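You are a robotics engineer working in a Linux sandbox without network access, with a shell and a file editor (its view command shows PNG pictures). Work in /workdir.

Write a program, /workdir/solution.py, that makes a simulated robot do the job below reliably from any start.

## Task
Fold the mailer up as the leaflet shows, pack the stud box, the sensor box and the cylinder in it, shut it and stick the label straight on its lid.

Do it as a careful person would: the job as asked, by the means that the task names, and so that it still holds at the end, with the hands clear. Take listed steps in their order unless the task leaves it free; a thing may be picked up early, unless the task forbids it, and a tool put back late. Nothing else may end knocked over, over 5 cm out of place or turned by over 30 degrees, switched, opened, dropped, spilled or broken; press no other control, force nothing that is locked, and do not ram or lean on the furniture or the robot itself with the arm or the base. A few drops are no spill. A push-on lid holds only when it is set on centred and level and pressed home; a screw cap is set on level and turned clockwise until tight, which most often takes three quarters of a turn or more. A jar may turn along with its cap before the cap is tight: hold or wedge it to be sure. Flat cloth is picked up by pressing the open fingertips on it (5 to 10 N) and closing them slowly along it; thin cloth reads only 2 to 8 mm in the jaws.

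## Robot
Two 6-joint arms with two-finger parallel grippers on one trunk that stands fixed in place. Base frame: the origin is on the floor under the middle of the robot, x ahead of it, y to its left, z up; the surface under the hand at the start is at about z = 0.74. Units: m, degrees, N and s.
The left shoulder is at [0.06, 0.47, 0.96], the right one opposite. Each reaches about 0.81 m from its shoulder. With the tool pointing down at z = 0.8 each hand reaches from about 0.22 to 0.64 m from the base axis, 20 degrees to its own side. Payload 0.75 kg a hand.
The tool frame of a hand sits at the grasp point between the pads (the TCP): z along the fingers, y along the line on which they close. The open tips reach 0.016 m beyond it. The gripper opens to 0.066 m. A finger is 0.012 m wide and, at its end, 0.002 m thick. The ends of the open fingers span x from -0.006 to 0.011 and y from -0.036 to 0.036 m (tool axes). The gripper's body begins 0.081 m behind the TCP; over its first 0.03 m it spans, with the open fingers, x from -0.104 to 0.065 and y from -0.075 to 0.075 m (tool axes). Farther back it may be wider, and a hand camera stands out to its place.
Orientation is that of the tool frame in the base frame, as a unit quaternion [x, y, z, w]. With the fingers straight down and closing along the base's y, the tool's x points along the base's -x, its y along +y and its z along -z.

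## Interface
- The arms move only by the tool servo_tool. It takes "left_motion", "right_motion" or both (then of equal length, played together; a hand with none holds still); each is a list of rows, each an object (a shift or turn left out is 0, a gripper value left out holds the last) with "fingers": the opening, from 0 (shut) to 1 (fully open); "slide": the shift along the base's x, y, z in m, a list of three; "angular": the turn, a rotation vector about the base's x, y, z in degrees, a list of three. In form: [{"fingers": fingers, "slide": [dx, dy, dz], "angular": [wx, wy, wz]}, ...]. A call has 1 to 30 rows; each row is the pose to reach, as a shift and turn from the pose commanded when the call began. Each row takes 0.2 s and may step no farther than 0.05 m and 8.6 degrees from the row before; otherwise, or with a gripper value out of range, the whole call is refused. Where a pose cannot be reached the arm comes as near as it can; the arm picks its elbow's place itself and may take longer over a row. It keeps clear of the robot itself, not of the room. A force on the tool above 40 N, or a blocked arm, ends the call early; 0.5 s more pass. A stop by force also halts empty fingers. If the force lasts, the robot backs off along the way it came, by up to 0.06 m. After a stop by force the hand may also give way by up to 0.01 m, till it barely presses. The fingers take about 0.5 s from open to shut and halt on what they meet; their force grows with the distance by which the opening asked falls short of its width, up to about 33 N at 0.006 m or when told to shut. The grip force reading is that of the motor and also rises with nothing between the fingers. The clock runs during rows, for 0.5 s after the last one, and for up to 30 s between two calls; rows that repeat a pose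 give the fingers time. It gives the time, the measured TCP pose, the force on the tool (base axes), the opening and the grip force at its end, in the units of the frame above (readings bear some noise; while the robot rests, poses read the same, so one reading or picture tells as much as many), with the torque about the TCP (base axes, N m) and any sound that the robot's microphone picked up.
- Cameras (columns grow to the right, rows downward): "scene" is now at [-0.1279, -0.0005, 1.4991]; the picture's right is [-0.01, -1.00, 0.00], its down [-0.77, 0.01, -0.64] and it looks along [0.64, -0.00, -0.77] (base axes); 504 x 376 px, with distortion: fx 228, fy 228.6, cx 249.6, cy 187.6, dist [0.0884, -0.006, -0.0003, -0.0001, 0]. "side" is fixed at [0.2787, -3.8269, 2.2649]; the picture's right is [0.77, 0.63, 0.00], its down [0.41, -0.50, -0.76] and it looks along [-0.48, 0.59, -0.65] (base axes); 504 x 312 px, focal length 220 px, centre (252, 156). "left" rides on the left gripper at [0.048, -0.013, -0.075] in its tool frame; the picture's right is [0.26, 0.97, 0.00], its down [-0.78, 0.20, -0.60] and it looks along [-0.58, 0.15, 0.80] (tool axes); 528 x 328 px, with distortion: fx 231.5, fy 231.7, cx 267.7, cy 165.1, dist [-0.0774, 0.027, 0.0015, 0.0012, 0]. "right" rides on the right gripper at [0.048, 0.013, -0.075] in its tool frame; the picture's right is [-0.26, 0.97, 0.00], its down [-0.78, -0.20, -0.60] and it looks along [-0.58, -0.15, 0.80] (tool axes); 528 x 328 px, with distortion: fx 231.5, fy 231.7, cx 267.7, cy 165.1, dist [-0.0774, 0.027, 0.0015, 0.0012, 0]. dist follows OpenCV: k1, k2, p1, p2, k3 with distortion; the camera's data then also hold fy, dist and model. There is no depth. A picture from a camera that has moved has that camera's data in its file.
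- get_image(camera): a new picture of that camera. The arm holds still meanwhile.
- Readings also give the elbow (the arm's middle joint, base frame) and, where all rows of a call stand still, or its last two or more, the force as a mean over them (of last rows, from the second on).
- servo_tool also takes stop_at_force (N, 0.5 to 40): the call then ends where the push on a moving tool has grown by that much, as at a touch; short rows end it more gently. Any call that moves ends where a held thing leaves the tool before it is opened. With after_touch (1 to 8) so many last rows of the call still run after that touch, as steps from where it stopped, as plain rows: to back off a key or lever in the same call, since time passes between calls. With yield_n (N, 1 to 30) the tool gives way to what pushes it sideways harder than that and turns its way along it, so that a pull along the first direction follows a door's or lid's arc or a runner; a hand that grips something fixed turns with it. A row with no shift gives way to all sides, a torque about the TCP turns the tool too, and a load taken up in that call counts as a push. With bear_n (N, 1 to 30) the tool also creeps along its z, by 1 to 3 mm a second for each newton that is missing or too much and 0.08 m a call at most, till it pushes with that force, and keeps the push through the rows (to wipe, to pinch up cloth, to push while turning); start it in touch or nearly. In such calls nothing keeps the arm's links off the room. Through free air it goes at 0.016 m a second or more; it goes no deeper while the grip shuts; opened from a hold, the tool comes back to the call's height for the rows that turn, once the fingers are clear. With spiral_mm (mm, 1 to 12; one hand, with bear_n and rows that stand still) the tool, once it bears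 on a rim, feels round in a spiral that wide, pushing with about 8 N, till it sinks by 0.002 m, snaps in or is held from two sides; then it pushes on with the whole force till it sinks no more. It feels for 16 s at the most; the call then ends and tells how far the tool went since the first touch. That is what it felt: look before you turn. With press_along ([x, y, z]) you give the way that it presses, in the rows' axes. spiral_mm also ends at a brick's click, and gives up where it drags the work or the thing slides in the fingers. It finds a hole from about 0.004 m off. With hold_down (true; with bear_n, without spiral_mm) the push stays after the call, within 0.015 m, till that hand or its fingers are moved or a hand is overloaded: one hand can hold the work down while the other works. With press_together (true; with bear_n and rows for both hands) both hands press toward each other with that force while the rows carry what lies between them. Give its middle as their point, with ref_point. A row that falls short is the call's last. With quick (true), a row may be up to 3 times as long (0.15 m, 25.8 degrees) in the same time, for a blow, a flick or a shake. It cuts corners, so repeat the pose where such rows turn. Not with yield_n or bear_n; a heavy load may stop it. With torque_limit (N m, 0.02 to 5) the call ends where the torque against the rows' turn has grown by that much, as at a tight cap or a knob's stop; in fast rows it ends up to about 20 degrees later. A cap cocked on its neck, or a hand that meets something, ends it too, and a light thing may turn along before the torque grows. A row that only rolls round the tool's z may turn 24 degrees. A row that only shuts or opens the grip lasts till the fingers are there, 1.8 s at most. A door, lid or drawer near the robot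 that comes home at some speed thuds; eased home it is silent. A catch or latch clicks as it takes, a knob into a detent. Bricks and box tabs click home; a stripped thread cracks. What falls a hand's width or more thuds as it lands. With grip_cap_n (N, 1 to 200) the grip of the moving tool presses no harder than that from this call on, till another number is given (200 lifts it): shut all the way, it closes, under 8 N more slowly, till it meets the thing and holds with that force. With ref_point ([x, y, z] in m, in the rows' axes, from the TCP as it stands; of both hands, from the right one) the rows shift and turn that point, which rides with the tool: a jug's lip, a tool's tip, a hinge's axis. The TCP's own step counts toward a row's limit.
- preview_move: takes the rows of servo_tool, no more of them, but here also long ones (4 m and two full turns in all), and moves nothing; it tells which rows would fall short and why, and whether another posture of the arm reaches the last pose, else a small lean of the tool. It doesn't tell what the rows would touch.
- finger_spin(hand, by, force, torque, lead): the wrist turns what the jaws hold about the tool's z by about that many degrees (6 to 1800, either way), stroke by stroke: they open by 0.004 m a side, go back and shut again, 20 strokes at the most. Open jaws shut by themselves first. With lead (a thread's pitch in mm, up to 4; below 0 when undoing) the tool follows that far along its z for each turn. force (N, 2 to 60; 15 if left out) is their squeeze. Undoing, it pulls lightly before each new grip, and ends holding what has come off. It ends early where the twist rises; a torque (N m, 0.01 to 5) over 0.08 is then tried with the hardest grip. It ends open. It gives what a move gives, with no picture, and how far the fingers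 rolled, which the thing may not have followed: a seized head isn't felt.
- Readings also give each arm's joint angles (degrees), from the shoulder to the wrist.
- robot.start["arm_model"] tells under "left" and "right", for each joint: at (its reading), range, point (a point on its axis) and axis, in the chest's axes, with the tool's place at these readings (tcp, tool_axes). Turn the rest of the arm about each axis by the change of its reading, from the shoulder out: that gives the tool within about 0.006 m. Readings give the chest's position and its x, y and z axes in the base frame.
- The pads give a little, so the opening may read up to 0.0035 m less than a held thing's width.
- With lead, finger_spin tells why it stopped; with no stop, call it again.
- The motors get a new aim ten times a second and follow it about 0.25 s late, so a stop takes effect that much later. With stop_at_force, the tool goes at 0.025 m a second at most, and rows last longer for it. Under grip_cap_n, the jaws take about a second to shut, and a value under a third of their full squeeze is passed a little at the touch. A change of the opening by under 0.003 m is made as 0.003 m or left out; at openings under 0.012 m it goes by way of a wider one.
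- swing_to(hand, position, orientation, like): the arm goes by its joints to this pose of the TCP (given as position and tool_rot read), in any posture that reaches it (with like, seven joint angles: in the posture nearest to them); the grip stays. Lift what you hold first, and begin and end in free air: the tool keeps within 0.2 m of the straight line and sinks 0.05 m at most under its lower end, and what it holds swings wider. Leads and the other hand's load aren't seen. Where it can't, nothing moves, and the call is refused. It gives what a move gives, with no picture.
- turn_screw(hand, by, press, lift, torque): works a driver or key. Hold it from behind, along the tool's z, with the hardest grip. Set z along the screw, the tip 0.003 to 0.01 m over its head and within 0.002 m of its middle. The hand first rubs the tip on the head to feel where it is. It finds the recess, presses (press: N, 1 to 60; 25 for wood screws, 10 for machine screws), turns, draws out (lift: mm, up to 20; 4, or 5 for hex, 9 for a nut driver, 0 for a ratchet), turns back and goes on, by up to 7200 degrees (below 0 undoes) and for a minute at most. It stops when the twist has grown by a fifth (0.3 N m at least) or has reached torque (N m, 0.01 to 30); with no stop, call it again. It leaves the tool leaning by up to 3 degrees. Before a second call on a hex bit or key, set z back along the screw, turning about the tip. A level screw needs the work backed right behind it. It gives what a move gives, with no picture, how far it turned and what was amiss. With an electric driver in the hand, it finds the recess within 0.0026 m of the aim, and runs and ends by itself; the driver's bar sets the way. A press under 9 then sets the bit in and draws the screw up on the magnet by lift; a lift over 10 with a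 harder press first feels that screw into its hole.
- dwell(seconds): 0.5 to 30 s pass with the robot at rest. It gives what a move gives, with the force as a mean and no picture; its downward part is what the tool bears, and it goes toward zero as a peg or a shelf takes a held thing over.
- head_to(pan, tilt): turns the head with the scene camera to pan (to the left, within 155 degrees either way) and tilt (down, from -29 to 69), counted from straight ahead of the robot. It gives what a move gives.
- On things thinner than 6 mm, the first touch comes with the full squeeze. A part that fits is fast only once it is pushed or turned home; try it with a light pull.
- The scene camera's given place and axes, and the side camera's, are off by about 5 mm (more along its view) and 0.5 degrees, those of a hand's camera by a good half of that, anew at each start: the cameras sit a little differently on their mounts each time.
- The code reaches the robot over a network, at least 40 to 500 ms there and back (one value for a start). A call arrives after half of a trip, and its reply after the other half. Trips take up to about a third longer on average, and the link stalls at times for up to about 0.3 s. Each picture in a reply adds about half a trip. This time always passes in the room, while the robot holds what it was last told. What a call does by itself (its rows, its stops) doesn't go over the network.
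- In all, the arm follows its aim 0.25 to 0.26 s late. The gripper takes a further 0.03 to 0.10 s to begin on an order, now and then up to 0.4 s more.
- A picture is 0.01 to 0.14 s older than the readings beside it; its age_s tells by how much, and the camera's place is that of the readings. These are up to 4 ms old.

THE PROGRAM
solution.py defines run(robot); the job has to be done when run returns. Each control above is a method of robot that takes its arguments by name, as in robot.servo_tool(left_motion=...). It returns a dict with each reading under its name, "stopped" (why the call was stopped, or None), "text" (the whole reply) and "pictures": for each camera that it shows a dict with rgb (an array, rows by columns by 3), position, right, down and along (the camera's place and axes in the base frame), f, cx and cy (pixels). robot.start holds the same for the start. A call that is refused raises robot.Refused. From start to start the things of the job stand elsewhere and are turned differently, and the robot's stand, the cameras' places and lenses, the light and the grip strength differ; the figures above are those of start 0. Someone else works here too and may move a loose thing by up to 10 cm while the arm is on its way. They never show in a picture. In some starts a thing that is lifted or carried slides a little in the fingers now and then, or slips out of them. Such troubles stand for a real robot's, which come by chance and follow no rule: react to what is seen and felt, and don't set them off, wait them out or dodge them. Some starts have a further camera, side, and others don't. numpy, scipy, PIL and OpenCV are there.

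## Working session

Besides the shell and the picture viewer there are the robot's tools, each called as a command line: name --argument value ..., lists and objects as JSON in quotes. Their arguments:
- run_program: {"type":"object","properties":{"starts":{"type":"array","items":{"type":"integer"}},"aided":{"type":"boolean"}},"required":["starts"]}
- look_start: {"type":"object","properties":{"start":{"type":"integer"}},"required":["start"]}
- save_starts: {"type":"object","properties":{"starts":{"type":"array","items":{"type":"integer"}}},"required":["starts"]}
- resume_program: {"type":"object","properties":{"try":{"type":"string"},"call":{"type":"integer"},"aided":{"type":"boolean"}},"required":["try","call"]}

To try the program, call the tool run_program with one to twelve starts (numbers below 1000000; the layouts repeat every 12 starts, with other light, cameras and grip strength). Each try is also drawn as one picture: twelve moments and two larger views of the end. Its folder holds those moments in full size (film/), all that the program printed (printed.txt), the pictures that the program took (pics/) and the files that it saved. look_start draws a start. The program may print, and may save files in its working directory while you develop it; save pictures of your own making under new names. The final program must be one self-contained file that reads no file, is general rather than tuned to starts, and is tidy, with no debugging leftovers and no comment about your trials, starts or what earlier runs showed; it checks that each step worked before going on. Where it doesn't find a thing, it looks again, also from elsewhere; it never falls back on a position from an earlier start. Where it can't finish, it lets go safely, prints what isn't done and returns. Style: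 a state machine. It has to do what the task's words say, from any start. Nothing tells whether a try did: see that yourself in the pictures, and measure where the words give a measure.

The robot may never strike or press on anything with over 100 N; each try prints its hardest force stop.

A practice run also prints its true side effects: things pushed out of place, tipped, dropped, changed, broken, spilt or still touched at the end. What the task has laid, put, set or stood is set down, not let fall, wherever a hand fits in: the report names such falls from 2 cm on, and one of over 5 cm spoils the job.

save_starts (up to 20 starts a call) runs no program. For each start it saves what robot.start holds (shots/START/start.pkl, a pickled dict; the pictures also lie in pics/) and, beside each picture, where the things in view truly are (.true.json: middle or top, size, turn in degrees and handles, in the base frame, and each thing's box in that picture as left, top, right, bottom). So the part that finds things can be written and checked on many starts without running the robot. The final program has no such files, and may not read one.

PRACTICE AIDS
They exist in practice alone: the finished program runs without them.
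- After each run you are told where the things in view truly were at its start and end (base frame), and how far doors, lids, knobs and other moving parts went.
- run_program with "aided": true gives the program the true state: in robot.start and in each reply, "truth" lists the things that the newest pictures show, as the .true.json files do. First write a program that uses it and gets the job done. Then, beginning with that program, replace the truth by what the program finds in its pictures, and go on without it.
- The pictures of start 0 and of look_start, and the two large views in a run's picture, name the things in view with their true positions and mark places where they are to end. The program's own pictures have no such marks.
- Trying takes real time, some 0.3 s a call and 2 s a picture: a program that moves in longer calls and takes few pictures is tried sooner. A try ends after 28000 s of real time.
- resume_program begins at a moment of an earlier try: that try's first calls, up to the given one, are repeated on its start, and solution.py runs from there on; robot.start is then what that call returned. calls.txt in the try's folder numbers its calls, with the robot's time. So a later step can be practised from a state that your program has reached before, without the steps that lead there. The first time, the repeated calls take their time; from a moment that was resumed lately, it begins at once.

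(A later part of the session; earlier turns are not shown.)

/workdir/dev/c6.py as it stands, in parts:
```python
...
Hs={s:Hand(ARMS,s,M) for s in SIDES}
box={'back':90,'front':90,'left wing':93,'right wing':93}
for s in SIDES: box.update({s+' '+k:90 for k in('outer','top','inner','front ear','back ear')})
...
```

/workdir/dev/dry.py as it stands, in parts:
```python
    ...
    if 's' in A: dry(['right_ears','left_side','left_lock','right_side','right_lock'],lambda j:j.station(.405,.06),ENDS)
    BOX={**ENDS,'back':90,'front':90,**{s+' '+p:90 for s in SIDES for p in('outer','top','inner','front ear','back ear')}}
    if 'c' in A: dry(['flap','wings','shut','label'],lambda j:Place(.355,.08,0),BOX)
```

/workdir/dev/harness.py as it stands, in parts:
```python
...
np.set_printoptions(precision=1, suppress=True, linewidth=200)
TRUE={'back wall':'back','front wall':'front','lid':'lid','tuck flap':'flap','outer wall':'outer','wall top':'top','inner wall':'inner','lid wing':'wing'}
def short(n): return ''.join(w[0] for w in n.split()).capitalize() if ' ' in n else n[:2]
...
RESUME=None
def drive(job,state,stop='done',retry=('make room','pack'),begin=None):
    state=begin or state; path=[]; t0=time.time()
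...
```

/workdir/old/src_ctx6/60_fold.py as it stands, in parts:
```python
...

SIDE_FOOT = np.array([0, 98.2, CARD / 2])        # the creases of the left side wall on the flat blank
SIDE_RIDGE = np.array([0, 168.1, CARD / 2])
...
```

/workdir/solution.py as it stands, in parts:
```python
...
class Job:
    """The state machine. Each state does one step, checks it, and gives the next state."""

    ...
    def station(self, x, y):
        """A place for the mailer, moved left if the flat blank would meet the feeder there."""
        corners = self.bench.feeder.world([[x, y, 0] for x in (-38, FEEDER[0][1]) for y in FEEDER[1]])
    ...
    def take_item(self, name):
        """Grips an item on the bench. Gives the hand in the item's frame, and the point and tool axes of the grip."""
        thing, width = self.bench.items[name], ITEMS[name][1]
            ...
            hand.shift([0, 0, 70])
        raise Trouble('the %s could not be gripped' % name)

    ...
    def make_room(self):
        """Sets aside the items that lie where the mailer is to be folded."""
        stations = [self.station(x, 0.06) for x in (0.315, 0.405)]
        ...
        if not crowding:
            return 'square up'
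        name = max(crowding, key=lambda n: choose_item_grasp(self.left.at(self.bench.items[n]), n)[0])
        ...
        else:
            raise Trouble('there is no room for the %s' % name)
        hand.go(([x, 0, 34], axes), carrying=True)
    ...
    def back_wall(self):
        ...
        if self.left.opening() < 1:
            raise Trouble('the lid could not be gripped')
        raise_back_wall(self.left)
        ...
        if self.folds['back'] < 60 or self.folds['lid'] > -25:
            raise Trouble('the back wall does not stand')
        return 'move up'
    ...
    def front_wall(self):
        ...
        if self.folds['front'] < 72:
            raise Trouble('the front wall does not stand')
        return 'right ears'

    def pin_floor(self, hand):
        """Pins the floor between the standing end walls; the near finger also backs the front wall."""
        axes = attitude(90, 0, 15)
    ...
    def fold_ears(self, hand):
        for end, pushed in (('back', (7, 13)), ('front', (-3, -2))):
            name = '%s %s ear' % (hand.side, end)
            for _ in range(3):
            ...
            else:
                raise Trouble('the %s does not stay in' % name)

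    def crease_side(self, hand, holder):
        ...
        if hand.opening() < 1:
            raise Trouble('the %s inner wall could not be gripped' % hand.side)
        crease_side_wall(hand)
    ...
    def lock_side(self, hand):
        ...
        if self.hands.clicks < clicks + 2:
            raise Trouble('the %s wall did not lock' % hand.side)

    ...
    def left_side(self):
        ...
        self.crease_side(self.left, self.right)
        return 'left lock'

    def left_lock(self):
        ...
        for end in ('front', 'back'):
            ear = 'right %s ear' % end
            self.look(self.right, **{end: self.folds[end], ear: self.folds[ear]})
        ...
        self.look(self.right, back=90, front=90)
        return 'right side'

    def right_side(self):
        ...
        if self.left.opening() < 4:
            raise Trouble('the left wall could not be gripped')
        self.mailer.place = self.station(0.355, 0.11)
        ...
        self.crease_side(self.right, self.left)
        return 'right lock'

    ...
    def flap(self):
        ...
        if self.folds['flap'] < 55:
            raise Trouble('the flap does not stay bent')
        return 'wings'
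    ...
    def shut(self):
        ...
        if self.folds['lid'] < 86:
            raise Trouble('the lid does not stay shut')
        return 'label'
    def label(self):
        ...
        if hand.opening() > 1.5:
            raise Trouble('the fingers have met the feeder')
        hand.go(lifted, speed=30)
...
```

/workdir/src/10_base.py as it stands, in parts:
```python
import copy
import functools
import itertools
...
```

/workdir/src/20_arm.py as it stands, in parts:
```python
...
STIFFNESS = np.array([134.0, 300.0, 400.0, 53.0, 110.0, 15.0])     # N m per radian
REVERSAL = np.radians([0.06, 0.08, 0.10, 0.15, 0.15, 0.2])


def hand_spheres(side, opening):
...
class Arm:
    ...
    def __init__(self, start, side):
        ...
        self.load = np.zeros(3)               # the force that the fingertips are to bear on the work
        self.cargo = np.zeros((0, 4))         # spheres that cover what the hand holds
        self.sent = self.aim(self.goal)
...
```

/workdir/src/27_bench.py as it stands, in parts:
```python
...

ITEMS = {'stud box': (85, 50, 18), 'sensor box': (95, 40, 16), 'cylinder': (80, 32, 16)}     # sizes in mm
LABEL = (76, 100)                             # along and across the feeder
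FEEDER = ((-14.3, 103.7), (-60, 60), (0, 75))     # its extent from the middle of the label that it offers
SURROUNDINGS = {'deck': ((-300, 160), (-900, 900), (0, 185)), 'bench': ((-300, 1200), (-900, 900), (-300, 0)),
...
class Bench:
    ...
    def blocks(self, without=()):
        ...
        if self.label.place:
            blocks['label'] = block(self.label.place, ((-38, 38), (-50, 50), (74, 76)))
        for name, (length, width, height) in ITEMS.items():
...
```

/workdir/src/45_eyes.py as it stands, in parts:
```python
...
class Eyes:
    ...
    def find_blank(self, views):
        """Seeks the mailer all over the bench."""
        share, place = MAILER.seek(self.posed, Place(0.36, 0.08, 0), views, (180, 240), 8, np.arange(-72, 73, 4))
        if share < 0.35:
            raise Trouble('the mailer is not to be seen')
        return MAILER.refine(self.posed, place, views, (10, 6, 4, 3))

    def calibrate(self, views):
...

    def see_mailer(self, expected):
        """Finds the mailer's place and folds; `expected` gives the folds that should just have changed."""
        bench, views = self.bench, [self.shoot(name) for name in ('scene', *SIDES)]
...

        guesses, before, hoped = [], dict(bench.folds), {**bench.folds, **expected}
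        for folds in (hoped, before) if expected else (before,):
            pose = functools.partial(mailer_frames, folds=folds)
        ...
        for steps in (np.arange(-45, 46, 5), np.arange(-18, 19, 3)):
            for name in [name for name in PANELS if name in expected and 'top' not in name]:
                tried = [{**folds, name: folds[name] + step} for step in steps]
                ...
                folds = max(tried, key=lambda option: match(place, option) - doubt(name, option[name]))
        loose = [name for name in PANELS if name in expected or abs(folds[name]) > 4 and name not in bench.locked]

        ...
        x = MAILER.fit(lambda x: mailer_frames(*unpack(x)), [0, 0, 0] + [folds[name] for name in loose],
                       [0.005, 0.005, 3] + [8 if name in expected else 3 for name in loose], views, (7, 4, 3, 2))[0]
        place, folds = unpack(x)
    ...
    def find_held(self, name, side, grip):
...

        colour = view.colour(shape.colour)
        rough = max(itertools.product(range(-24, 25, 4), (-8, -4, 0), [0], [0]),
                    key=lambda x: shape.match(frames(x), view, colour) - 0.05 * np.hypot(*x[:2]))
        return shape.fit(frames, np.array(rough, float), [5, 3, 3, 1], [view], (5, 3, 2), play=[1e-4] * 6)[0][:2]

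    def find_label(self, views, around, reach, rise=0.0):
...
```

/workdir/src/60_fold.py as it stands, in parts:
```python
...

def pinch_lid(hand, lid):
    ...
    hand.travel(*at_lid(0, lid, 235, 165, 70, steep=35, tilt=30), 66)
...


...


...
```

View /workdir/pics/a.png

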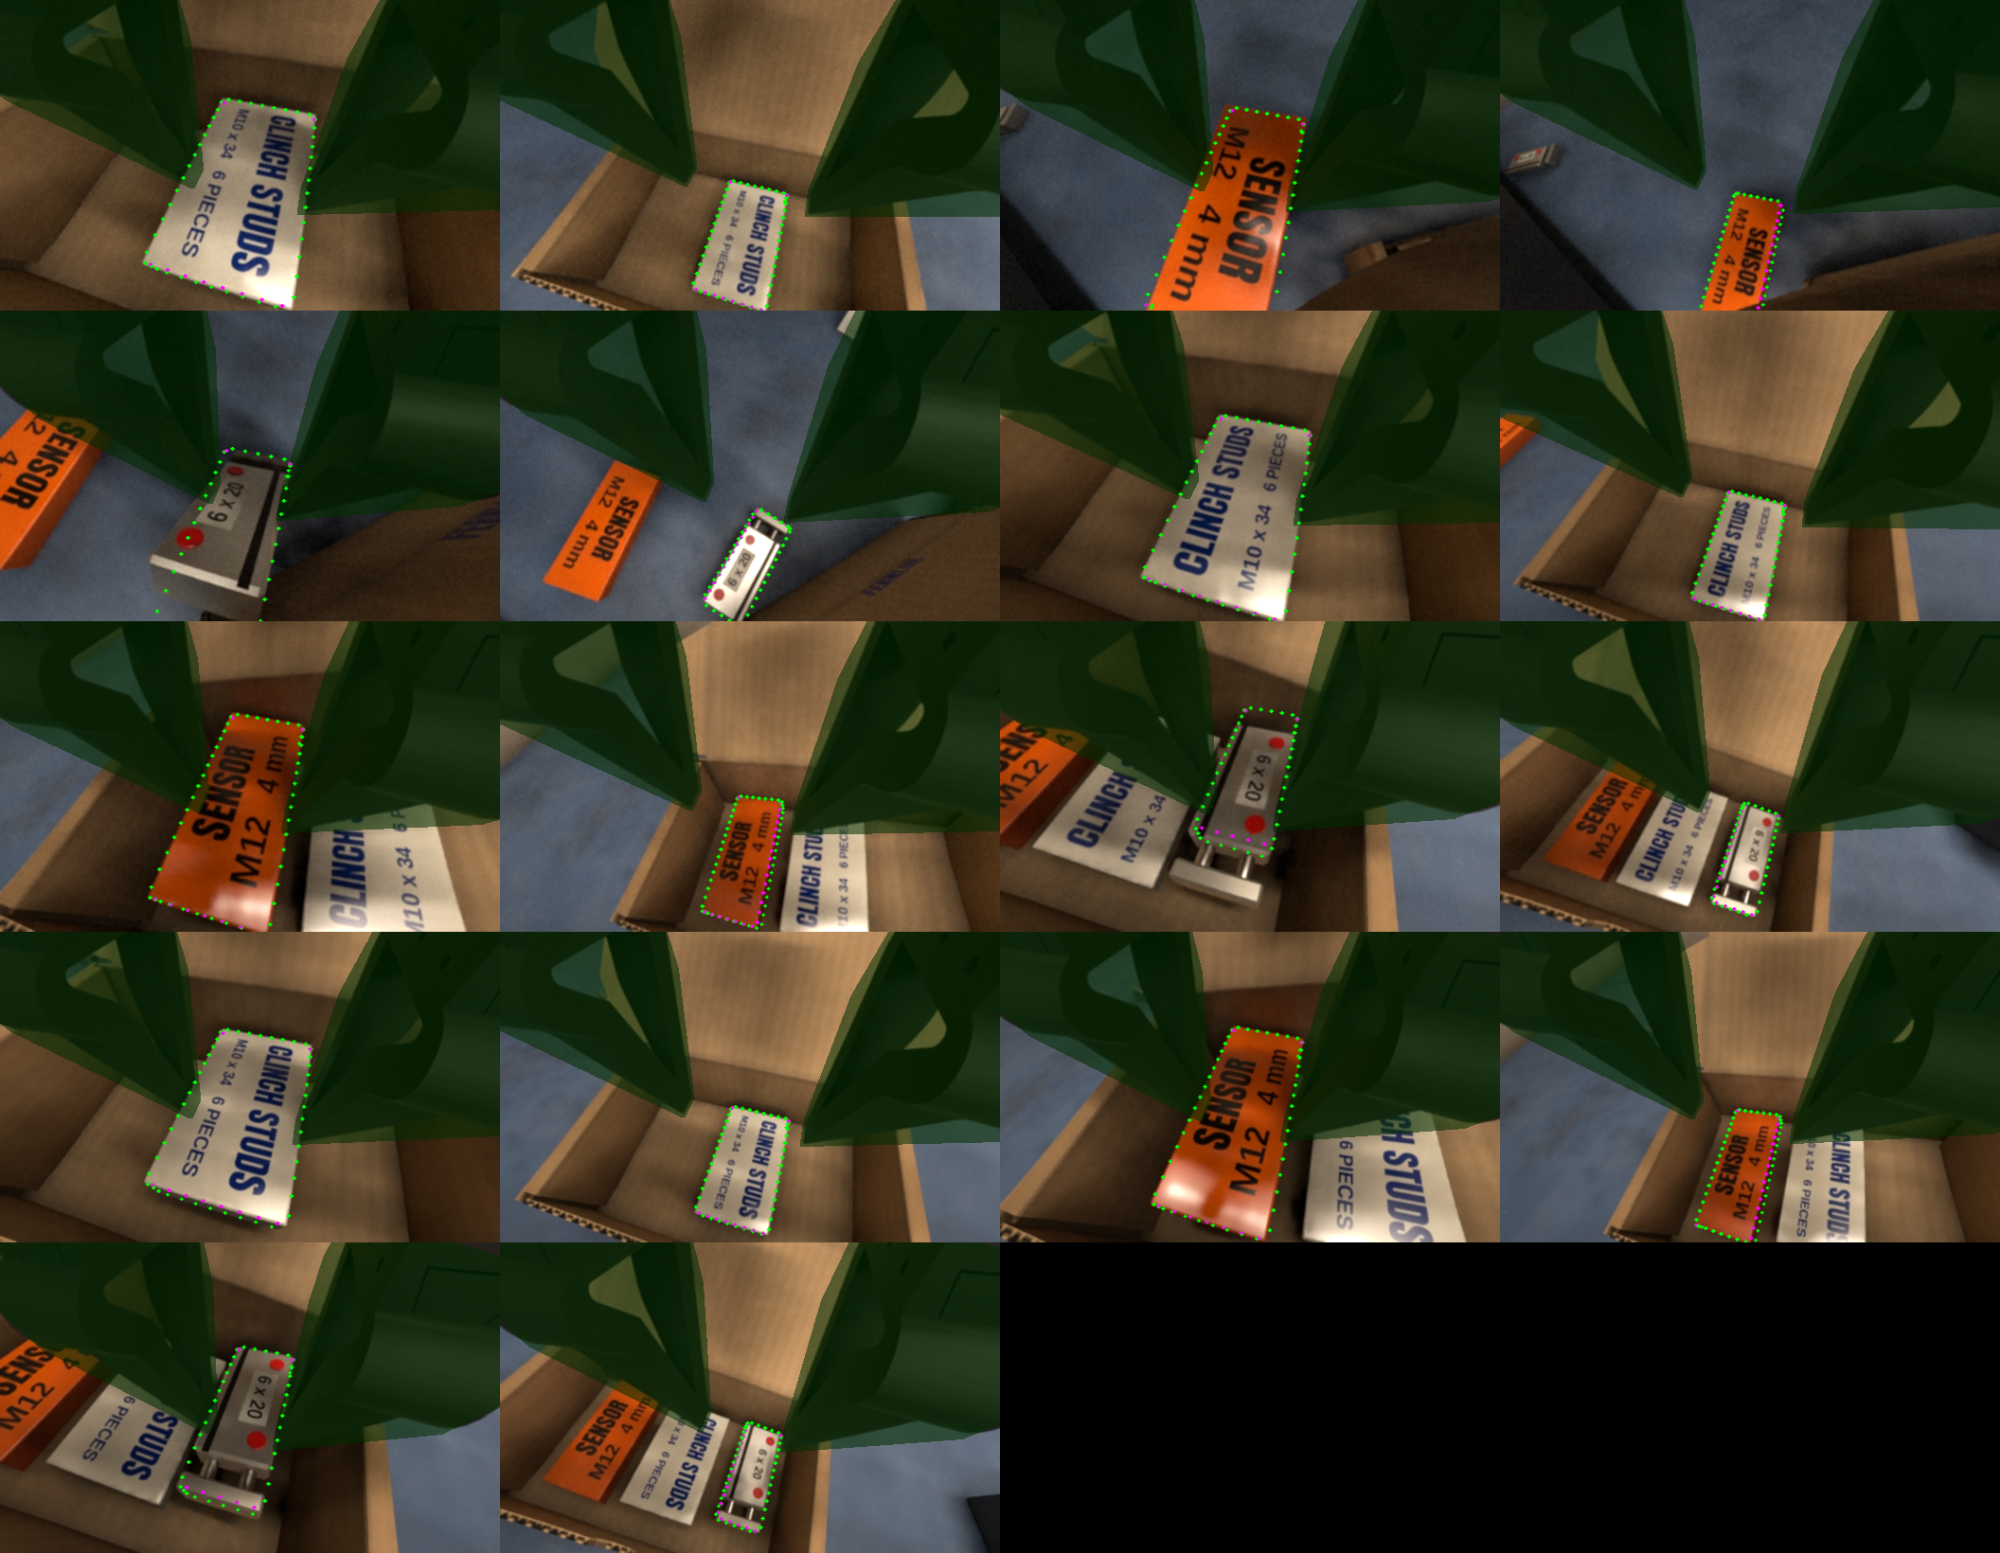

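```bash
cd /workdir; mkdir -p old/src_ctx11; cp src/*.py dev/harness.py old/src_ctx11/; python3 - <<'E'
import sys; sys.path.insert(0,'dev')
from sub import sub
sub('src/45_eyes.py',
'''    def see_mailer(self, expected):
        """Finds the mailer's place and folds; `expected` gives the folds that should just have changed."""''',
'''    def see_mailer(self, changed):
        """Finds the mailer's place and folds; `changed` gives the former angles of folds that should just have changed."""''',
"guesses, before, hoped = [], dict(bench.folds), {**bench.folds, **expected}","guesses, before, hoped = [], {**bench.folds, **changed}, dict(bench.folds)",
"for folds in (hoped, before) if expected else (before,):","for folds in (hoped, before) if hoped != before else (hoped,):",
"if name in expected and 'top'","if name in changed and 'top'",
"if name in expected or abs","if name in changed or abs",
"[8 if name in expected else 3","[8 if name in changed else 3",
"""        colour = view.colour(shape.colour)
        rough = max(itertools.product(range(-24, 25, 4), (-8, -4, 0), [0], [0]),
                    key=lambda x: shape.match(frames(x), view, colour) - 0.05 * np.hypot(*x[:2]))
""","""        colour = cv2.morphologyEx(view.colour(shape.colour), cv2.MORPH_CLOSE, np.ones((31, 31)))
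        rough = max(itertools.product(range(-16, 17, 4), (-8, -4, 0), [0], [0]),
                    key=lambda x: shape.match(frames(x), view, colour) - 0.2 * np.hypot(*x[:2]))
""",
'''        """Seeks the mailer all over the bench."""
        share, place = MAILER.seek(self.posed, Place(0.36, 0.08, 0), views, (180, 240), 8, np.arange(-72, 73, 4))
        if share < 0.35:
            raise Trouble('the mailer is not to be seen')
        return MAILER.refine(self.posed, place, views, (10, 6, 4, 3))
''','''        """Seeks the mailer all over the bench. Gives its place, or None."""
        share, place = MAILER.seek(self.posed, Place(0.36, 0.08, 0), views, (180, 240), 8, np.arange(-72, 73, 4))
        return MAILER.refine(self.posed, place, views, (10, 6, 4, 3)) if share > 0.35 else None
''',
'''    def find_label(self, views, around, reach, rise=0.0):''','''    def find_label(self, views, around=Place(0.42, -0.30, 0, FEEDER_HEIGHT * MM), reach=200, rise=0.0):''')
sub('src/27_bench.py',"FEEDER = ((-14.3, 103.7), (-60, 60), (0, 75))     # its extent","FEEDER_HEIGHT = 75\nFEEDER = ((-14.3, 103.7), (-60, 60), (-FEEDER_HEIGHT, 0))     # its extent",
"((-38, 38), (-50, 50), (74, 76))","((-38, 38), (-50, 50), (-1, 1))")
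sub('src/75_label.py',"[self.step(75, back=42), self.step(75), self.step(135)]","[self.step(0, back=42), self.step(0), self.step(60)]",
"self.step(LID_TOP + height, pitch, back)","self.step(height, pitch, back)",
"return Place(*mailer.world([*LABEL_GOAL, 0])[:2], mailer.angle)","return Place(*mailer.world([*LABEL_GOAL, 0])[:2], mailer.angle, mailer.rise + LID_TOP * MM)")
sub('src/65_pack.py',"""    return min(-cv2.pointPolygonTest(BLANK, (float(x), float(y)), True) for x, y, _ in mailer.local(outline(name, place)))
""","""    points = mailer.local(outline(name, place))
    return min(-cv2.pointPolygonTest(np.float32(panel[3]), (x, y), True) for panel in PANELS.values() for x, y, _ in points)
""")
sub('src/60_fold.py','''def pinch_lid(hand, lid):
    """Slips one finger under the lifted lid's corner and takes that corner by its faces."""
    hand.travel(*at_lid(0, lid, 235, 165, 70, steep=35, tilt=30), 66)
    hand.go(at_lid(0, lid, 230, 150, 10, steep=35, tilt=30), at_lid(0, lid, 205, 105, 10, steep=35, tilt=30),
            at_lid(8, 52, 205, 100, 25, steep=45, tilt=15), at_lid(15, 62, 203, 86, 15))
''','''def pinch_lid(hand, back, lid):
    """Slips one finger under the lifted lid's corner and takes that corner by its faces."""
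    low, raised = {'steep': 35, 'tilt': np.interp(back + lid, [35, 70], [30, 10])}, max(back, 15)
    hand.travel(*at_lid(back, lid, 235, 165, 70, **low), 66)
    hand.go(at_lid(back, lid, 230, 150, 10, **low), at_lid(back, lid, 205, 105, 10, **low),
            at_lid(raised - 7, 67 - raised, 205, 100, 25, steep=45, tilt=15), at_lid(raised, 77 - raised, 203, 86, 15))
''','''              ((62, 148, 72), (66, 155, 55), (70, 155, 45), (74, 151, 40), (82, 140, 42))], speed=80)
    hand.go(at_lid(110, -60, twist=10), at_lid(128, -68, twist=5), at_lid(138, -72), speed=80)
''','''              ((62, 148, 72), (66, 162, 60), (69, 162, 48), (72, 159, 42), (76, 152, 40), (82, 140, 42))], speed=60)
''','''    """Bends the wall as far as its ears allow, so that it stays nearly upright."""
    hand.go(at_lid(138, -72), speed=80)
''','''    """Bends the wall as far as its ears allow, so that it stays nearly upright."""
    hand.go(at_lid(138, -72), speed=80)
''','''    hand.grip(0, cap=6, rows=6)
''','''    hand.grip(0, rows=5)
    hand.grip(0, cap=6)
''')
sub('src/70_shut.py','''    hand.travel(*wedge(lid - 2, 72, 12, 100)[:2], 66)
    hand.go(wedge(lid - 2, 72, 12)[:2])
    hand.sweep(*[wedge(*step) for step in ((lid, 75, 14), (-35, 85, 16), (-20, 95, 17), (0, 108, 17), (20, 116, 17),
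                                           (35, 116, 17), (50, 116, 17), (60, 116, 17), (71, 112, 17))], speed=100)
''','''    hand.travel(*wedge(lid - 2, 72, 12, 100)[:2], 66)
    hand.go(wedge(lid - 2, 72, 12)[:2])
    steps = ((-35, 85, 16), (-20, 95, 17), (0, 108, 17), (20, 116, 17), (35, 116, 17), (50, 116, 17), (60, 116, 17), (71, 112, 17))
    hand.sweep(wedge(lid, 75, 14), *[wedge(max(angle, lid), flap, depth) for angle, flap, depth in steps], speed=100)
''')
open('src/40_survey.py','a').write('''

def overview_poses(side):
    """Poses from which a hand camera looks over its half of the bench."""
    R = attitude(-90 * SIGN[side], 0, 8 * SIGN[side])
    return [(np.array([0.38, SIGN[side] * y, 0.98]) - R @ TIP, R) for y in (0.20, 0.36, 0.50)]
''')
E
cat > src/90_job.py <<'E'


# ---------------------------------------------------------------- the job

WATCH_FOLDING = ([0, 225, 150], attitude(-90, 0, 15))     # from where a hand's camera sees the mailer
WATCH_BOX = ([20, 235, 150], attitude(-90, 0, 35))
LOCKED_SIDE = {'outer': 90, 'top': 83, 'inner': 97, 'front ear': 90, 'back ear': 90}
FALL_BACK = {'back wall': 'square up', 'front wall': 'move up', 'left lock': 'left side', 'right lock': 'right side',
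             'wings': 'flap', 'shut': 'flap'}
MOST_VISITS, MOST_TROUBLES = 12, 4


class Job:
    """The state machine. Each state does one step, checks it, and gives the next state."""

    def __init__(self, robot):
        self.hands, self.bench = Hands(robot), Bench()
        self.eyes = Eyes(self.hands, self.bench)
        self.mailer, self.folds = self.bench.mailer, self.bench.folds
        self.left, self.right, self.both = (Hand(self.hands, self.bench, self.mailer, *sides)
                                            for sides in (['left'], ['right'], SIDES))
        self.clicks = dict.fromkeys(SIDES, 0)     # tabs that have been heard to go home
        self.packed, self.held, self.grasp = [], None, None
        self.visits, self.troubles = collections.Counter(), collections.Counter()

    # ------------------------------------------------------------ looking

    def rest(self):
        for side in SIDES:
            self.both.travel_to(side, rest_pose(side), 66)

    def overview(self, side):
        views = []
        for pose in overview_poses(side):
            self.both.travel_to(side, pose, 66)
            views += [self.eyes.shoot(side), self.eyes.shoot('scene')]
        return views

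    def search(self, what, find, *sides):
        """Seeks a thing from the head, then from above with each hand in turn."""
        place = find([self.eyes.shoot('scene')])
        for side in sides:
            if not place:
                place = find(self.overview(side))
                self.both.travel_to(side, rest_pose(side))
        if not place:
            raise Trouble('the %s is not to be seen' % what)
        return place

    def find_label(self):
        self.bench.feeder = self.bench.label.place = self.search('label', self.eyes.find_label, 'right', 'left')

    def find_items(self):
        """Looks over the bench for the items that are not packed."""
        names = [name for name in ('sensor box', 'stud box', 'cylinder') if name not in self.packed]
        for name in names:
            self.bench.items[name].place = None
        for side in SIDES:
            views = self.overview(side)
            for name in names:
                self.bench.items[name].place = self.bench.items[name].place or self.eyes.find_item(name, views)
            missing = [name for name in names if not self.bench.items[name].place]
            if not missing:
                return
            self.both.travel_to(side, rest_pose(side))
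        raise Trouble('the %s is not to be seen' % missing[0])

    def look(self, hand=None, **expected):
        """Looks at the mailer, from the side if a hand is given. `expected` names the folds that should have changed."""
        expected = {name.replace('_', ' '): angle for name, angle in expected.items()}
        changed = {name: self.folds[name] for name in expected}
        self.folds.update(expected)
        if hand:
            hand.travel(*(WATCH_BOX if self.is_locked('right') else WATCH_FOLDING), 66)
        self.eyes.see_mailer(changed)

    def is_locked(self, side):
        return side + ' outer' in self.bench.locked

    def stands(self, end):
        return self.folds['back'] > 60 and self.folds['lid'] < -25 if end == 'back' else self.folds['front'] > 72

    # ------------------------------------------------------------ moving and holding the mailer

    def station(self, x, y):
        """A place for the mailer, moved left if the flat blank would meet the feeder there."""
        corners = self.bench.feeder.world([[x, y, 0] for x in (-38, FEEDER[0][1]) for y in FEEDER[1]])
        return Place(x, max(y, corners[:, 1].max() + 0.195 + y), 0)

    def bring_to(self, goal):
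        """Whether the mailer is at a place; if not, it is slid there, with a fingertip on each flat side wall."""
        start = self.mailer.place
        way = np.array([goal.x - start.x, goal.y - start.y, 1.25 * (goal.angle - start.angle)])
        if np.all(np.abs(way) < [8 * MM, 16 * MM, 5.5]):
            return True
        places = [start.shifted(*way * f) for f in np.linspace(0, 1, 7)]

        def pose(side, place, height):
            point = place.world([0, SIGN[side] * 130, height])
            R = attitude(-90 * SIGN[side], np.clip((0.30 - point[0]) * 250, 0, 22), 20 * SIGN[side])
            return point - R @ TIP, R

        def move(legs, speed, loads=None):
            self.hands.play(self.hands.trace({s: [pose(s, *leg) for leg in legs] for s in SIDES}, speed)[0], loads=loads)

        for side in SIDES:
            self.both.travel_to(side, pose(side, start, 50), 0)
        move([(start, 12)], 0.1)
        self.both.settle()
        move([(start, CARD + 1)], 0.03)
        self.both.press([0, 1.5, -8])
        loads = {s: [self.hands[s].load + 3.5 * unit(pose(s, goal, 0)[0] - pose(s, start, 0)[0])] * 8 for s in SIDES}
        move([(place, CARD + 1) for place in places], 0.06, loads)
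        self.both.let_go([0, 0, 50])
        self.mailer.place = goal
        self.look(self.both)
        return False

    def hold_down(self, hand, x, y, height, axes, opening, load, **expected):
        """Comes down on the floor from a height and pins it."""
        before = self.mailer.place
        hand.travel([x, y, height], axes, opening)
        hand.pin(x, y, axes, opening, load)
        self.look(**expected)
        if not before.near(self.mailer.place, 12, 6):
            raise Trouble('the mailer has moved')

    def hold_floor(self, hand):
        """Pins the floor between the standing end walls; the near finger also backs the front wall."""
        self.hold_down(hand, -10, 33, 85, attitude(90, 0, 15), 54, (0, -4, -20), front=84)

    # ------------------------------------------------------------ parts of the folding

    def lift(self, hand, stroke, height, **expected):
        """Repeats a lifting stroke till the folds that it bends add up to an angle."""
        for attempt in range(5):
            if sum(self.folds[name] for name in expected) > height:
                return
            if attempt < 4:
                stroke(hand)
                self.look(None if 'front' in expected else hand, **expected)
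        raise Trouble('the %s fold could not be lifted' % list(expected)[-1])

    def fold_ears(self, hand):
        for end, pushed in (('back', (7, 13)), ('front', (-3, -2))):
            name = '%s %s ear' % (hand.side, end)
            for _ in range(3):
                if self.folds[name] < 60:
                    fold_ear(hand, end, self.folds[end], self.folds[end] + np.array(pushed))
                    self.look(hand, **{name: 82, end: self.folds[end]})
            if self.folds[name] < 60:
                raise Trouble('the %s does not stay in' % name)

    def crease_side(self, hand, holder):
        outer, top, inner = (hand.side + ' ' + part for part in ('outer', 'top', 'inner'))
        if self.folds[outer] > 25:
            return
        self.lift(hand, lift_inner_wall, 22, **{top: 18, inner: 14})
        holder.press([0, 0, -8])
        pinch_inner_wall(hand, self.folds[top] + self.folds[inner])
        if hand.opening() < 1:
            raise Trouble('the %s inner wall could not be gripped' % hand.side)
        crease_side_wall(hand)
        self.look(hand, **{outer: 45, top: 35, inner: 15})
        if self.folds[outer] <= 25:
            raise Trouble('the %s side does not stay up' % hand.side)

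    def lock_side(self, hand):
        """Rolls a side wall over the ears till both its tabs are heard to go home."""
        side = hand.side
        for stroke in (roll_side_wall, squeeze_side_wall, wipe_side_wall, wipe_side_wall, squeeze_side_wall, wipe_side_wall):
            if self.clicks[side] < 2:
                heard = self.hands.clicks
                stroke(hand)
                self.clicks[side] += self.hands.clicks - heard
        self.folds.update({side + ' ' + part: angle for part, angle in LOCKED_SIDE.items()})
        if self.clicks[side] < 2:
            self.folds.update({side + ' outer': 75, side + ' top': 60, side + ' inner': 70})
            raise Trouble('the %s wall did not lock' % side)
        self.bench.locked.update(side + ' ' + part for part in LOCKED_SIDE)
        seat_side_wall(hand)
        self.look(hand)

    # ------------------------------------------------------------ parts of the packing

    def take_item(self, name):
        """Grips an item on the bench. Gives the hand in the item's frame, and the point and tool axes of the grip."""
        thing, width = self.bench.items[name], ITEMS[name][1]
        hand = self.left.at(thing)
        for _ in range(4):
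            _, x, axes = choose_item_grasp(hand, name)
            hand.travel([x, 0, 82], axes, 66)
            before, thing.place = thing.place, self.eyes.find_item(name, [self.eyes.shoot(hand.side)], thing.place)
            if not thing.place:
                self.find_items()
            elif thing.place.near(before, 15, 12):
                hand.go(([x, 0, 30], axes), opening=width + 15)
                hand.settle()
                hand.go(([x, 0, GRIP_HEIGHT], axes), speed=50)
                hand.grip(0, cap=15, rows=5)
                if abs(hand.opening() + 1 - width) < 5:
                    self.held, hand.arm.cargo = (name, thing.place, x, axes), cargo_spheres(name, x * axes[0, 0])
                    return hand, x, axes
                hand.grip(66)
                hand.shift([0, 0, 70])
        raise Trouble('the %s could not be gripped' % name)

    def release_item(self, hand, gap):
        hand.grip(ITEMS[self.held[0]][1] + gap)
        self.held, hand.arm.cargo = None, NO_CARGO
        hand.back_off(85)

    def set_down(self, spot):
        """Sets the held item on the bench, from close above that place."""
        name, _, x, axes = self.held
        hand = self.left.at(Thing(spot))
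        hand.go(([x, 0, 34], axes), ([x, 0, 16], axes), carrying=True)
        hand.settle()
        hand.go(([x, 0, GRIP_HEIGHT + 0.5], axes), speed=40)
        self.release_item(hand, 15)
        self.bench.items[name].place = self.eyes.find_item(name, [self.eyes.shoot(hand.side)], spot) or spot

    def is_inside(self, place):
        return bool(np.all(np.abs(self.mailer.place.local(place.origin)[:2]) < [50, 85]))

    # ------------------------------------------------------------ states

    def survey(self):
        """Finds the things, and calibrates the arms and cameras on the flat blank."""
        self.rest()
        self.find_label()
        place = self.mailer.place = self.search('mailer', self.eyes.find_blank, 'left')
        views = []
        for side in SIDES:
            for pose in survey_poses(side, place):
                self.both.travel_to(side, pose)
                views.append(self.eyes.shoot(side))
            self.both.travel_to(side, rest_pose(side))
        if not place.near(self.search('mailer', self.eyes.find_blank, 'left'), 4, 1.5):
            return 'survey'
        self.eyes.calibrate(views + [self.eyes.shoot('scene')])
        self.find_label()
        self.find_items()
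        return 'make room'

    def make_room(self):
        """Sets aside the items that lie where the mailer is to be folded."""
        stations, items = [self.station(x, 0.06) for x in (0.315, 0.405)], self.bench.items
        if not all(thing.place for thing in items.values()):
            self.find_items()

        def room(name, place):
            return min(distance_to_blank(name, place, station) for station in stations)

        crowding = [name for name, thing in items.items() if room(name, thing.place) < 42]
        if not crowding:
            self.look(self.both)
            return 'square up'
        name = max(crowding, key=lambda n: choose_item_grasp(self.left.at(items[n]), n)[0])
        hand, x, axes = self.take_item(name)
        for spot in spots_near(items[name].place):
            if room(name, spot) > 55 and distance_to_blank(name, spot, self.mailer.place) > 25 and is_free(hand, name, spot, x, axes):
                hand.go(([x, 0, 34], axes), carrying=True)
                self.set_down(spot)
                return 'make room'
        raise Trouble('there is no room for the %s' % name)

    def square_up(self):
        if self.stands('back'):
            return 'move up'
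        return 'back wall' if self.bring_to(self.station(0.315, 0.06)) else 'square up'

    def back_wall(self):
        self.hold_down(self.right, -15, -50, 50, attitude(-90, -12, 22), 0, (4, -1, -20))
        if self.folds['back'] < 15:
            self.lift(self.left, lift_lid, 17, lid=27)
        pinch_lid(self.left, self.folds['back'], self.folds['lid'])
        if self.left.opening() < 1:
            raise Trouble('the lid could not be gripped')
        raise_back_wall(self.left)
        self.folds.update(back=70, lid=15)
        self.look(back=108, lid=-50)
        if self.folds['lid'] > -20:
            self.left.go(at_lid(45, 35))
            self.folds.update(back=30, lid=35)
            raise Trouble('the back wall did not swing over')
        self.left.go(at_lid(110, -60, twist=10), at_lid(128, -68, twist=5), at_lid(138, -72), speed=80)
        self.right.let_go([0, 0, 15], [-15, 160, 66])
        crease_back_wall(self.left)
        self.folds.update(back=73, lid=-48)
        self.look(self.both, back=73, lid=-48, left_back_ear=-12, right_back_ear=-12)
        if not self.stands('back'):
            raise Trouble('the back wall does not stand')
        return 'move up'

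    def move_up(self):
        if self.stands('front'):
            return 'right ears'
        return 'front wall' if self.bring_to(self.station(0.405, 0.06)) else 'move up'

    def front_wall(self):
        if self.folds['front'] <= 17:
            self.hold_down(self.right, 9, 72, 50, attitude(-66, 4, 35), 0, (-7, 0, -26))
            self.lift(self.left, lift_front_wall, 17, front=30)
            self.right.let_go([0, 0, 12])
        else:
            self.right.travel([24, 112, 50], attitude(-90, 0, 35), 18)
        self.right.pin(24, 112, attitude(-90, 0, 35), 18, load=[-2, 0, -18])
        push_front_wall(self.left)
        self.right.let_go([0, 40, 60])
        self.look(self.both, front=87, left_front_ear=-12, right_front_ear=-12)
        if not self.stands('front'):
            raise Trouble('the front wall does not stand')
        return 'right ears'

    def right_ears(self):
        self.hold_floor(self.left)
        self.fold_ears(self.right)
        self.left.let_go([0, 0, 80])
        self.left.travel(*WATCH_FOLDING, 66)
        return 'left side'

    def left_side(self):
        if self.is_locked('left'):
            return 'right side'
        self.hold_floor(self.right)
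        self.fold_ears(self.left)
        self.crease_side(self.left, self.right)
        self.right.let_go([0, 0, 80])
        return 'left lock'

    def left_lock(self):
        for end in ('front', 'back'):
            ear = 'right %s ear' % end
            self.look(self.right, **{end: self.folds[end], ear: self.folds[ear]})
            upright_end_wall(self.right, end, self.folds[end], self.folds[ear])
            self.look(**{end: 90, ear: 90})
            if end == 'back':
                self.lock_side(self.left)
            self.right.relax()
            self.right.grip(30)
            self.right.back_off(50)
        self.look(self.right, back=90, front=90)
        return 'right side'

    def right_side(self):
        if self.is_locked('right'):
            return 'pack'
        hold_side_wall(self.left)
        if self.left.opening() < 4:
            raise Trouble('the left wall could not be gripped')
        self.mailer.place = self.station(0.355, 0.11)
        self.left.go(([0, 95, 37], astride()), speed=60)
        self.left.go(([0, 95, 35], astride()), speed=30, load=[0, 0, -3])
        self.look(self.right)
        self.fold_ears(self.right)
        self.crease_side(self.right, self.left)
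        return 'right lock'

    def right_lock(self):
        self.lock_side(self.right)
        self.mailer.place = Place(0.355, 0.08, 0)
        self.left.go(([0, 95, 37], astride()), speed=60)
        self.left.relax()
        self.left.grip(30)
        self.left.back_off(80)
        self.look(self.both, lid=self.folds['lid'])
        return 'pack'

    def pack(self):
        items = self.bench.items
        if not all(thing.place for thing in items.values()):
            self.find_items()
        self.packed = [name for name in ITEMS if self.is_inside(items[name].place)]
        name = next((name for name in ITEMS if name not in self.packed), None)
        if name is None:
            return 'flap'
        hand, x, axes = self.take_item(name)
        grip = grip_pose(x, axes)
        hand.go(([x, 0, 38], axes), carrying=True)
        items[name].place = None
        self.look()
        berth, axes = choose_berth(self.bench, name, self.packed, grip)
        self.left.go(*way_into_box(self.left, berth, axes), speed=150, carrying=True)
        slid, sunk = self.eyes.find_held(name, hand.side, grip)
        point = berth + [-np.sign(axes[0, 0] * grip[1][0, 0]) * slid, 0, -min(sunk, 0) / 2]
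        self.left.go((point + [0, 0, 20], axes), carrying=True)
        self.left.settle()
        self.left.go((point, axes), speed=40)
        self.release_item(self.left, 7)
        there = Place(*self.mailer.place.world([4, berth[1], 0])[:2], self.mailer.place.angle, CARD * MM)
        items[name].place = self.eyes.find_item(name, [self.eyes.shoot(hand.side)], there)
        return 'pack'

    def flap(self):
        self.look(self.both, lid=self.folds['lid'])
        if self.folds['flap'] < 55:
            fold_flap(self.left, self.folds['lid'])
            self.look(self.both, flap=72, lid=self.folds['lid'])
        if self.folds['flap'] < 55:
            raise Trouble('the flap does not stay bent')
        return 'wings'

    def wings(self):
        for stroke, angle, enough in ((bend_wings, 42, 22), (squeeze_wings, 93, 80)):
            sides = [side for side in SIDES if self.folds[side + ' wing'] < enough]
            if sides:
                stroke(Hand(self.hands, self.bench, self.mailer, *sides), self.folds['lid'])
                self.look(self.both, lid=self.folds['lid'], **{side + ' wing': angle for side in sides})
            if any(self.folds[side + ' wing'] < enough for side in sides):
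                raise Trouble('a wing does not stay up')
        return 'shut'

    def shut(self):
        swing_lid(self.left, self.folds['lid'])
        self.folds.update(lid=71, flap=112)
        point, axes = on_lid_top(70)
        self.right.travel(point + [0, 35, 45], axes, 0)
        self.right.go((point, axes), speed=50)
        self.left.grip(self.left.opening() + 16)
        self.left.shift(-100 * self.left.axes()[:, 2] + [-10, 0, 15])
        self.right.go(*[on_lid_top(lid) for lid in (76, 82, 87, 91)], speed=30)
        self.right.press([0, 0, -10])
        self.right.let_go([0, 0, 60])
        self.folds.update({'flap': 90, 'left wing': 90, 'right wing': 90})
        self.look(self.both, lid=90)
        if self.folds['lid'] < 84:
            raise Trouble('the lid does not stay shut')
        return 'take label'

    def take_label(self):
        self.rest()
        self.find_label()
        grasp, label = choose_label_grasp(self.hands, self.bench), self.bench.label
        hand = Hand(self.hands, self.bench, label, grasp.side)
        near, grip, lifted = grasp.taking()
        hand.travel(*near, 26)
        seen = self.eyes.find_label([self.eyes.shoot(grasp.side)], label.place, 20, 4 * MM)
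        if not seen:
            raise Trouble('the label is not where it was')
        label.place = seen
        hand.go(grasp.step(0, back=30))
        hand.settle()
        hand.go(grip, speed=50)
        hand.grip(0, rows=5)
        if hand.opening() > 1.5:
            raise Trouble('the fingers have met the feeder')
        self.grasp = grasp
        hand.go(lifted, speed=30)
        label.place = None
        return 'lay label'

    def lay_label(self):
        grasp, goal = self.grasp, Thing(label_goal(self.mailer.place))
        hand = Hand(self.hands, self.bench, goal, grasp.side)
        presser = (self.left if grasp.side == 'right' else self.right).at(Thing(goal.place))
        above, *down, out, away = grasp.laying()
        hand.travel(*above)
        goal.place = label_goal(MAILER.refine(self.eyes.posed, self.mailer.place, [self.eyes.shoot(grasp.side)], (10, 6, 4, 2), 2 * MM))
        hand.go(down[0])
        hand.settle()
        if not self.eyes.find_label([self.eyes.shoot('scene')], presser.thing.place.shifted(0, 0, 0, 45 * MM), 24):
            self.grasp = None
            return 'take label'
        hand.go(*down[1:], speed=25)
        presser.travel([0, 30, 50], DABBING, 50)
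        dab(presser, 20)
        hand.grip(6)
        self.grasp = None
        hand.go(out, speed=25)
        hand.go(away)
        presser.let_go([0, 0, 15])
        hand.travel_to(hand.side, rest_pose(hand.side))
        for y in (0, 38, -20, -38):
            dab(presser, y)
            presser.let_go([0, 0, 15])
        return 'finish'

    def finish(self):
        self.look(self.both, lid=90)
        goal = label_goal(self.mailer.place)
        label = self.eyes.find_label([self.eyes.shoot(name) for name in ('scene', *SIDES)], goal, 24)
        if not (label and label.near(goal, 15, 5)):
            print('not done: the label is not straight in its place on the lid')
        self.rest()
        return 'done'

    # ------------------------------------------------------------ troubles

    def let_go(self):
        """Sets down or lets go of what is held, but for the label, and draws the free hands back."""
        if self.held and self.left.opening() > 20:
            self.left.relax()
            self.left.at(Thing(self.held[1])).travel([self.held[2], 0, 34], self.held[3])
            self.set_down(self.held[1])
        elif self.held:
            self.bench.items[self.held[0]].place, self.held, self.left.arm.cargo = None, None, NO_CARGO
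        for hand in (self.left, self.right):
            if not (self.grasp and self.grasp.side == hand.side):
                hand.relax()
                hand.grip(min(hand.opening() + 25, 66))
                hand.back_off(70)

    def recover(self):
        self.let_go()
        if self.mailer.place and not self.grasp:
            self.look(self.both, **{name: self.folds[name] for name in list(PANELS)[1:] if name not in self.bench.locked})

    def step(self, state):
        """Runs one state. After a trouble the hands let go and an earlier state takes over, but only so often."""
        self.visits[state] += 1
        try:
            if self.visits[state] > MOST_VISITS:
                raise Trouble('there is no headway')
            return getattr(self, state.replace(' ', '_'))()
        except (Trouble, self.hands.robot.Refused) as trouble:
            print('%s: %s' % (state, trouble))
        self.troubles[state] += 1
        if self.troubles[state] > MOST_TROUBLES:
            return 'give up'
        with contextlib.suppress(Trouble, self.hands.robot.Refused):
            self.recover()
        return FALL_BACK.get(state, state)
E
python3 - <<'E'
import sys; sys.path.insert(0,'dev')
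from sub import sub
sub('src/10_base.py',"import copy\n","import collections\nimport contextlib\nimport copy\n")
sub('src/20_arm.py',"REVERSAL = np.radians([0.06, 0.08, 0.10, 0.15, 0.15, 0.2])\n","REVERSAL = np.radians([0.06, 0.08, 0.10, 0.15, 0.15, 0.2])\nNO_CARGO = np.zeros((0, 4))\n",
"self.cargo = np.zeros((0, 4))         #","self.cargo = NO_CARGO                 #")
sub('src/60_fold.py','''def push_front_wall(hand, *steps, push=0.0):
    """Moves a fingertip round the front wall's crease, through (radius, angle) steps."""
''','''def push_front_wall(hand):
    """Bends the lifted front wall as far as its ears allow, with a fingertip that goes round its crease."""
''','''    hand.sweep(*[touch(*step) for step in steps], speed=80, load=strut(-AHEAD, [a for _, a in steps], 0, push))
''','''    def sweep(*steps, push=0.0):
        hand.sweep(*[touch(*step) for step in steps], speed=80, load=strut(-AHEAD, [a for _, a in steps], 0, push))

    hand.travel(*touch(90, 45))
    sweep((90, 35), (76, 12), (60, 20))
    sweep(*[(55, a) for a in range(30, 135, 12)], push=2.5)
    sweep((55, 138), (55, 146), (55, 151), push=11)
    hand.hands.dwell(10)
    sweep((55, 140), (55, 120), (58, 90), (62, 60), (85, 60), (110, 70))
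''')
sub('src/65_pack.py',"""# Y in the mailer, and the hand's lean
""","""# Y in the mailer, and the hand's lean
GRIP_HEIGHT = 6.5                             # of the fingertips over an item's underside
""")
open('src/65_pack.py','a').write('''

def grip_pose(x, axes):
    """The origin and axes of a gripped item in the tool frame."""
    return TIP - axes.T @ [x, 0, GRIP_HEIGHT] * MM, axes.T


def spots_near(place):
    """Places at the side of the bench for an item, the handiest first."""
    spots = [Place(x, y, place.angle + turn) for x in np.arange(0.28, 0.59, 0.02) for y in np.arange(0.32, 0.52, 0.02)
             for turn in (0, wrap(-place.angle, 180), wrap(90 - place.angle, 180))]
    return sorted(spots, key=lambda spot: np.linalg.norm(spot.origin - place.origin) + abs(spot.angle - place.angle) * MM)


def is_free(hand, name, spot, x, axes):
    """Whether a held item can be set down at a place, and taken up from there again."""
    q = hand.arm.reach(*hand.at(Thing(spot)).pose([x, 0, GRIP_HEIGHT], axes))
    return (q is not None and abs(q[5] - hand.arm.goal[5]) < 2 and distance_to_items(hand.bench, name, spot) > 35
            and gaps(*hand.arm.spheres(q, 66 * MM), hand.bench.blocks([name, 'bench', *PANELS])).min() > 8 * MM)


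def choose_berth(bench, name, packed, grip):
    """The fingertips' point and the tool axes that set a held item in its berth, on top of whatever lies there."""
    (y, lean), width, mailer = BERTHS[name], ITEMS[name][1], bench.mailer.place
    floor = CARD
    for other in packed:
        across = mailer.local(outline(other, bench.items[other].place))[:, 1]
        if across.min() < y + width / 2 - 6 and across.max() > y - width / 2 + 6:
            floor = CARD + ITEMS[other][2]
    axes = attitude(0, np.degrees(np.arctan(grip[1][2, 0] / grip[1][0, 0])), lean)
    offset = axes @ (grip[0] - TIP) / MM
    return np.array([4 - offset[0], y, floor + GRIP_HEIGHT - 0.5 + width / 2 * np.sin(np.radians(abs(lean)))]), axes


def way_into_box(hand, berth, axes):
    """Steps that keep a held item low, and the wrist clear of the lid's wing, till it is over its berth."""
    (x0, y0, _), (x, y, z) = hand.where(), berth
    return [([x0, max(y0, 275), 40], hand.axes())] + [(point, axes) for point in (
        [x - 10, 275, 40], [x - 10, 160, 42], [x - 8, 145, 95], [x, y, 95])]
''')
open('src/75_label.py','a').write('''

def dab(hand, y):
    """Presses the label down with both fingertips, one near each long edge."""
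    hand.go(([0, y, 14], DABBING))
    hand.settle()
    hand.go(([0, y, 2], DABBING), speed=30)
    hand.press([0, 0, -5])
''')
sub('src/75_label.py',"overhangs the feeder\n","overhangs the feeder\nDABBING = attitude(-90, 0, 20)\n")
E
cat dev/dry.py | head -60
```

```text
"""dry run of the states: reach, deck and hand-hand gaps, with no robot"""
exec(open('/workdir/dev/lib.py').read())
import traceback,collections
class R:
    def __init__(s,n): s.start=start(n)
class Eyes:
    def __init__(s,h,b): pass
    def __getattr__(s,k): return lambda *a,**k:None
WARN=collections.defaultdict(list); CTX={}
def who(): return '.'.join([f.name for f in traceback.extract_stack()[:-2] if f.name not in('play','stay','<lambda>','go','move','shift','trace','sweep','travel','travel_to')][-2:])
def fplay(self,plans,fingers=None,loads=None,**o):
    b=CTX['job'].bench; B=b.blocks(['bench','label',*PANELS,*ITEMS]); n=max(map(len,plans.values())); S={}
    for h in SIDES:
        a=self[h]; plan=np.array(plans.get(h,[a.q])); plan=plan[(np.arange(n)*len(plan))//n]
        if fingers and h in fingers: a.width=max(np.atleast_1d(fingers[h])[-1],CTX.get('w',.005))
        S[h]=a.spheres(plan,a.width)
        if h in plans:
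            g=gaps(*S[h],B).min((0,1))
            for k,x in zip(B,g):
                if x<.006: WARN[(who(),h,k)].append(x*1000)
            m=np.degrees(np.minimum(plan-a.limits[:,0],a.limits[:,1]-plan).min(0)); 
            if m.min()<8: WARN[(who(),h,'joint%d'%m.argmin())].append(m.min())
            if np.degrees(plan[:,2].min())<30: WARN[(who(),h,'elbow')].append(np.degrees(plan[:,2].min()))
            if np.degrees(np.abs(plan[:,4]).min())<10: WARN[(who(),h,'wrist0')].append(np.degrees(np.abs(plan[:,4]).min()))
            a.q=a.goal=plan[-1].copy()
    g=(np.linalg.norm(S['left'][0][:,:,None]-S['right'][0][:,None],axis=-1)-S['left'][1][:,None]-S['right'][1]).min()
    if g<.012: WARN[(who(),'both','gap')].append(g*1000)
    self.clicks+=1; CTX['t']+=.2*n+1
def fallows(self,side,qs):
    P=Place(0,0,0); return gaps(*self[side].spheres(np.array(qs)-self[side].cal[:6],.026),dict(a=block(P,((-300,142),(-900,900),(0,160))),b=block(P,((0,168),(-550,-390),(0,160))))).min()>0
Hands.allows=fallows; Hands.play=fplay; Hands.dwell=lambda s,t:None
def make(n,rng,at):
    job=Job(R(n)); CTX['job']=job; CTX['t']=0; t=truth(n)
    for h in SIDES:
        a=job.hands[h]; a.cal[:6]=np.radians(rng.uniform(-1,1,6)*[1,1,1,4,4,4]); a.q=a.goal=a.reach(*rest_pose(h))
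    job.bench.feeder=job.bench.label.place=Place(*LABELS[n%12])
    job.mailer.place=at(job).shifted(*rng.uniform(-1,1,3)*[.008,.016,4]); return job
def lab(n):
    for k in range(n,32,12):
        for c in('scene','right'):
            t=truth(k,c).get('label')
            if t: return (*t['centre'][:2],wrap(t['yaw']+90))
LABELS=[lab(n) for n in range(12)]
def dry(states,at,folds={},N=24,pre=None):
    WARN.clear(); fails=collections.Counter()
    for i in range(N):
        job=make(i%12,np.random.default_rng(i),at); job.folds.update(folds)
        if pre: pre(job,i)
        try:
            for s in states: getattr(job,s)()
        except Trouble as e:
            fails[(' '.join('%s:%d'%(f.name,f.lineno) for f in traceback.extract_tb(e.__traceback__)[1:4]),str(e)[:28])]+=1
    print(states,'t=%.0f'%CTX['t'])
    for k,v in fails.items(): print('  FAIL',v,k)
    for k,v in WARN.items(): print('  ',*k,'n=%d min %.0f'%(len(v),min(v)))
ENDS=dict(back=72,lid=-48,front=78)
if __name__=='__main__':
    A=sys.argv[1:]
    if 'b' in A: dry(['back_wall'],lambda j:j.station(.315,.06))
    if 'f' in A: dry(['front_wall'],lambda j:j.station(.405,.06),dict(back=72,lid=-48))
```

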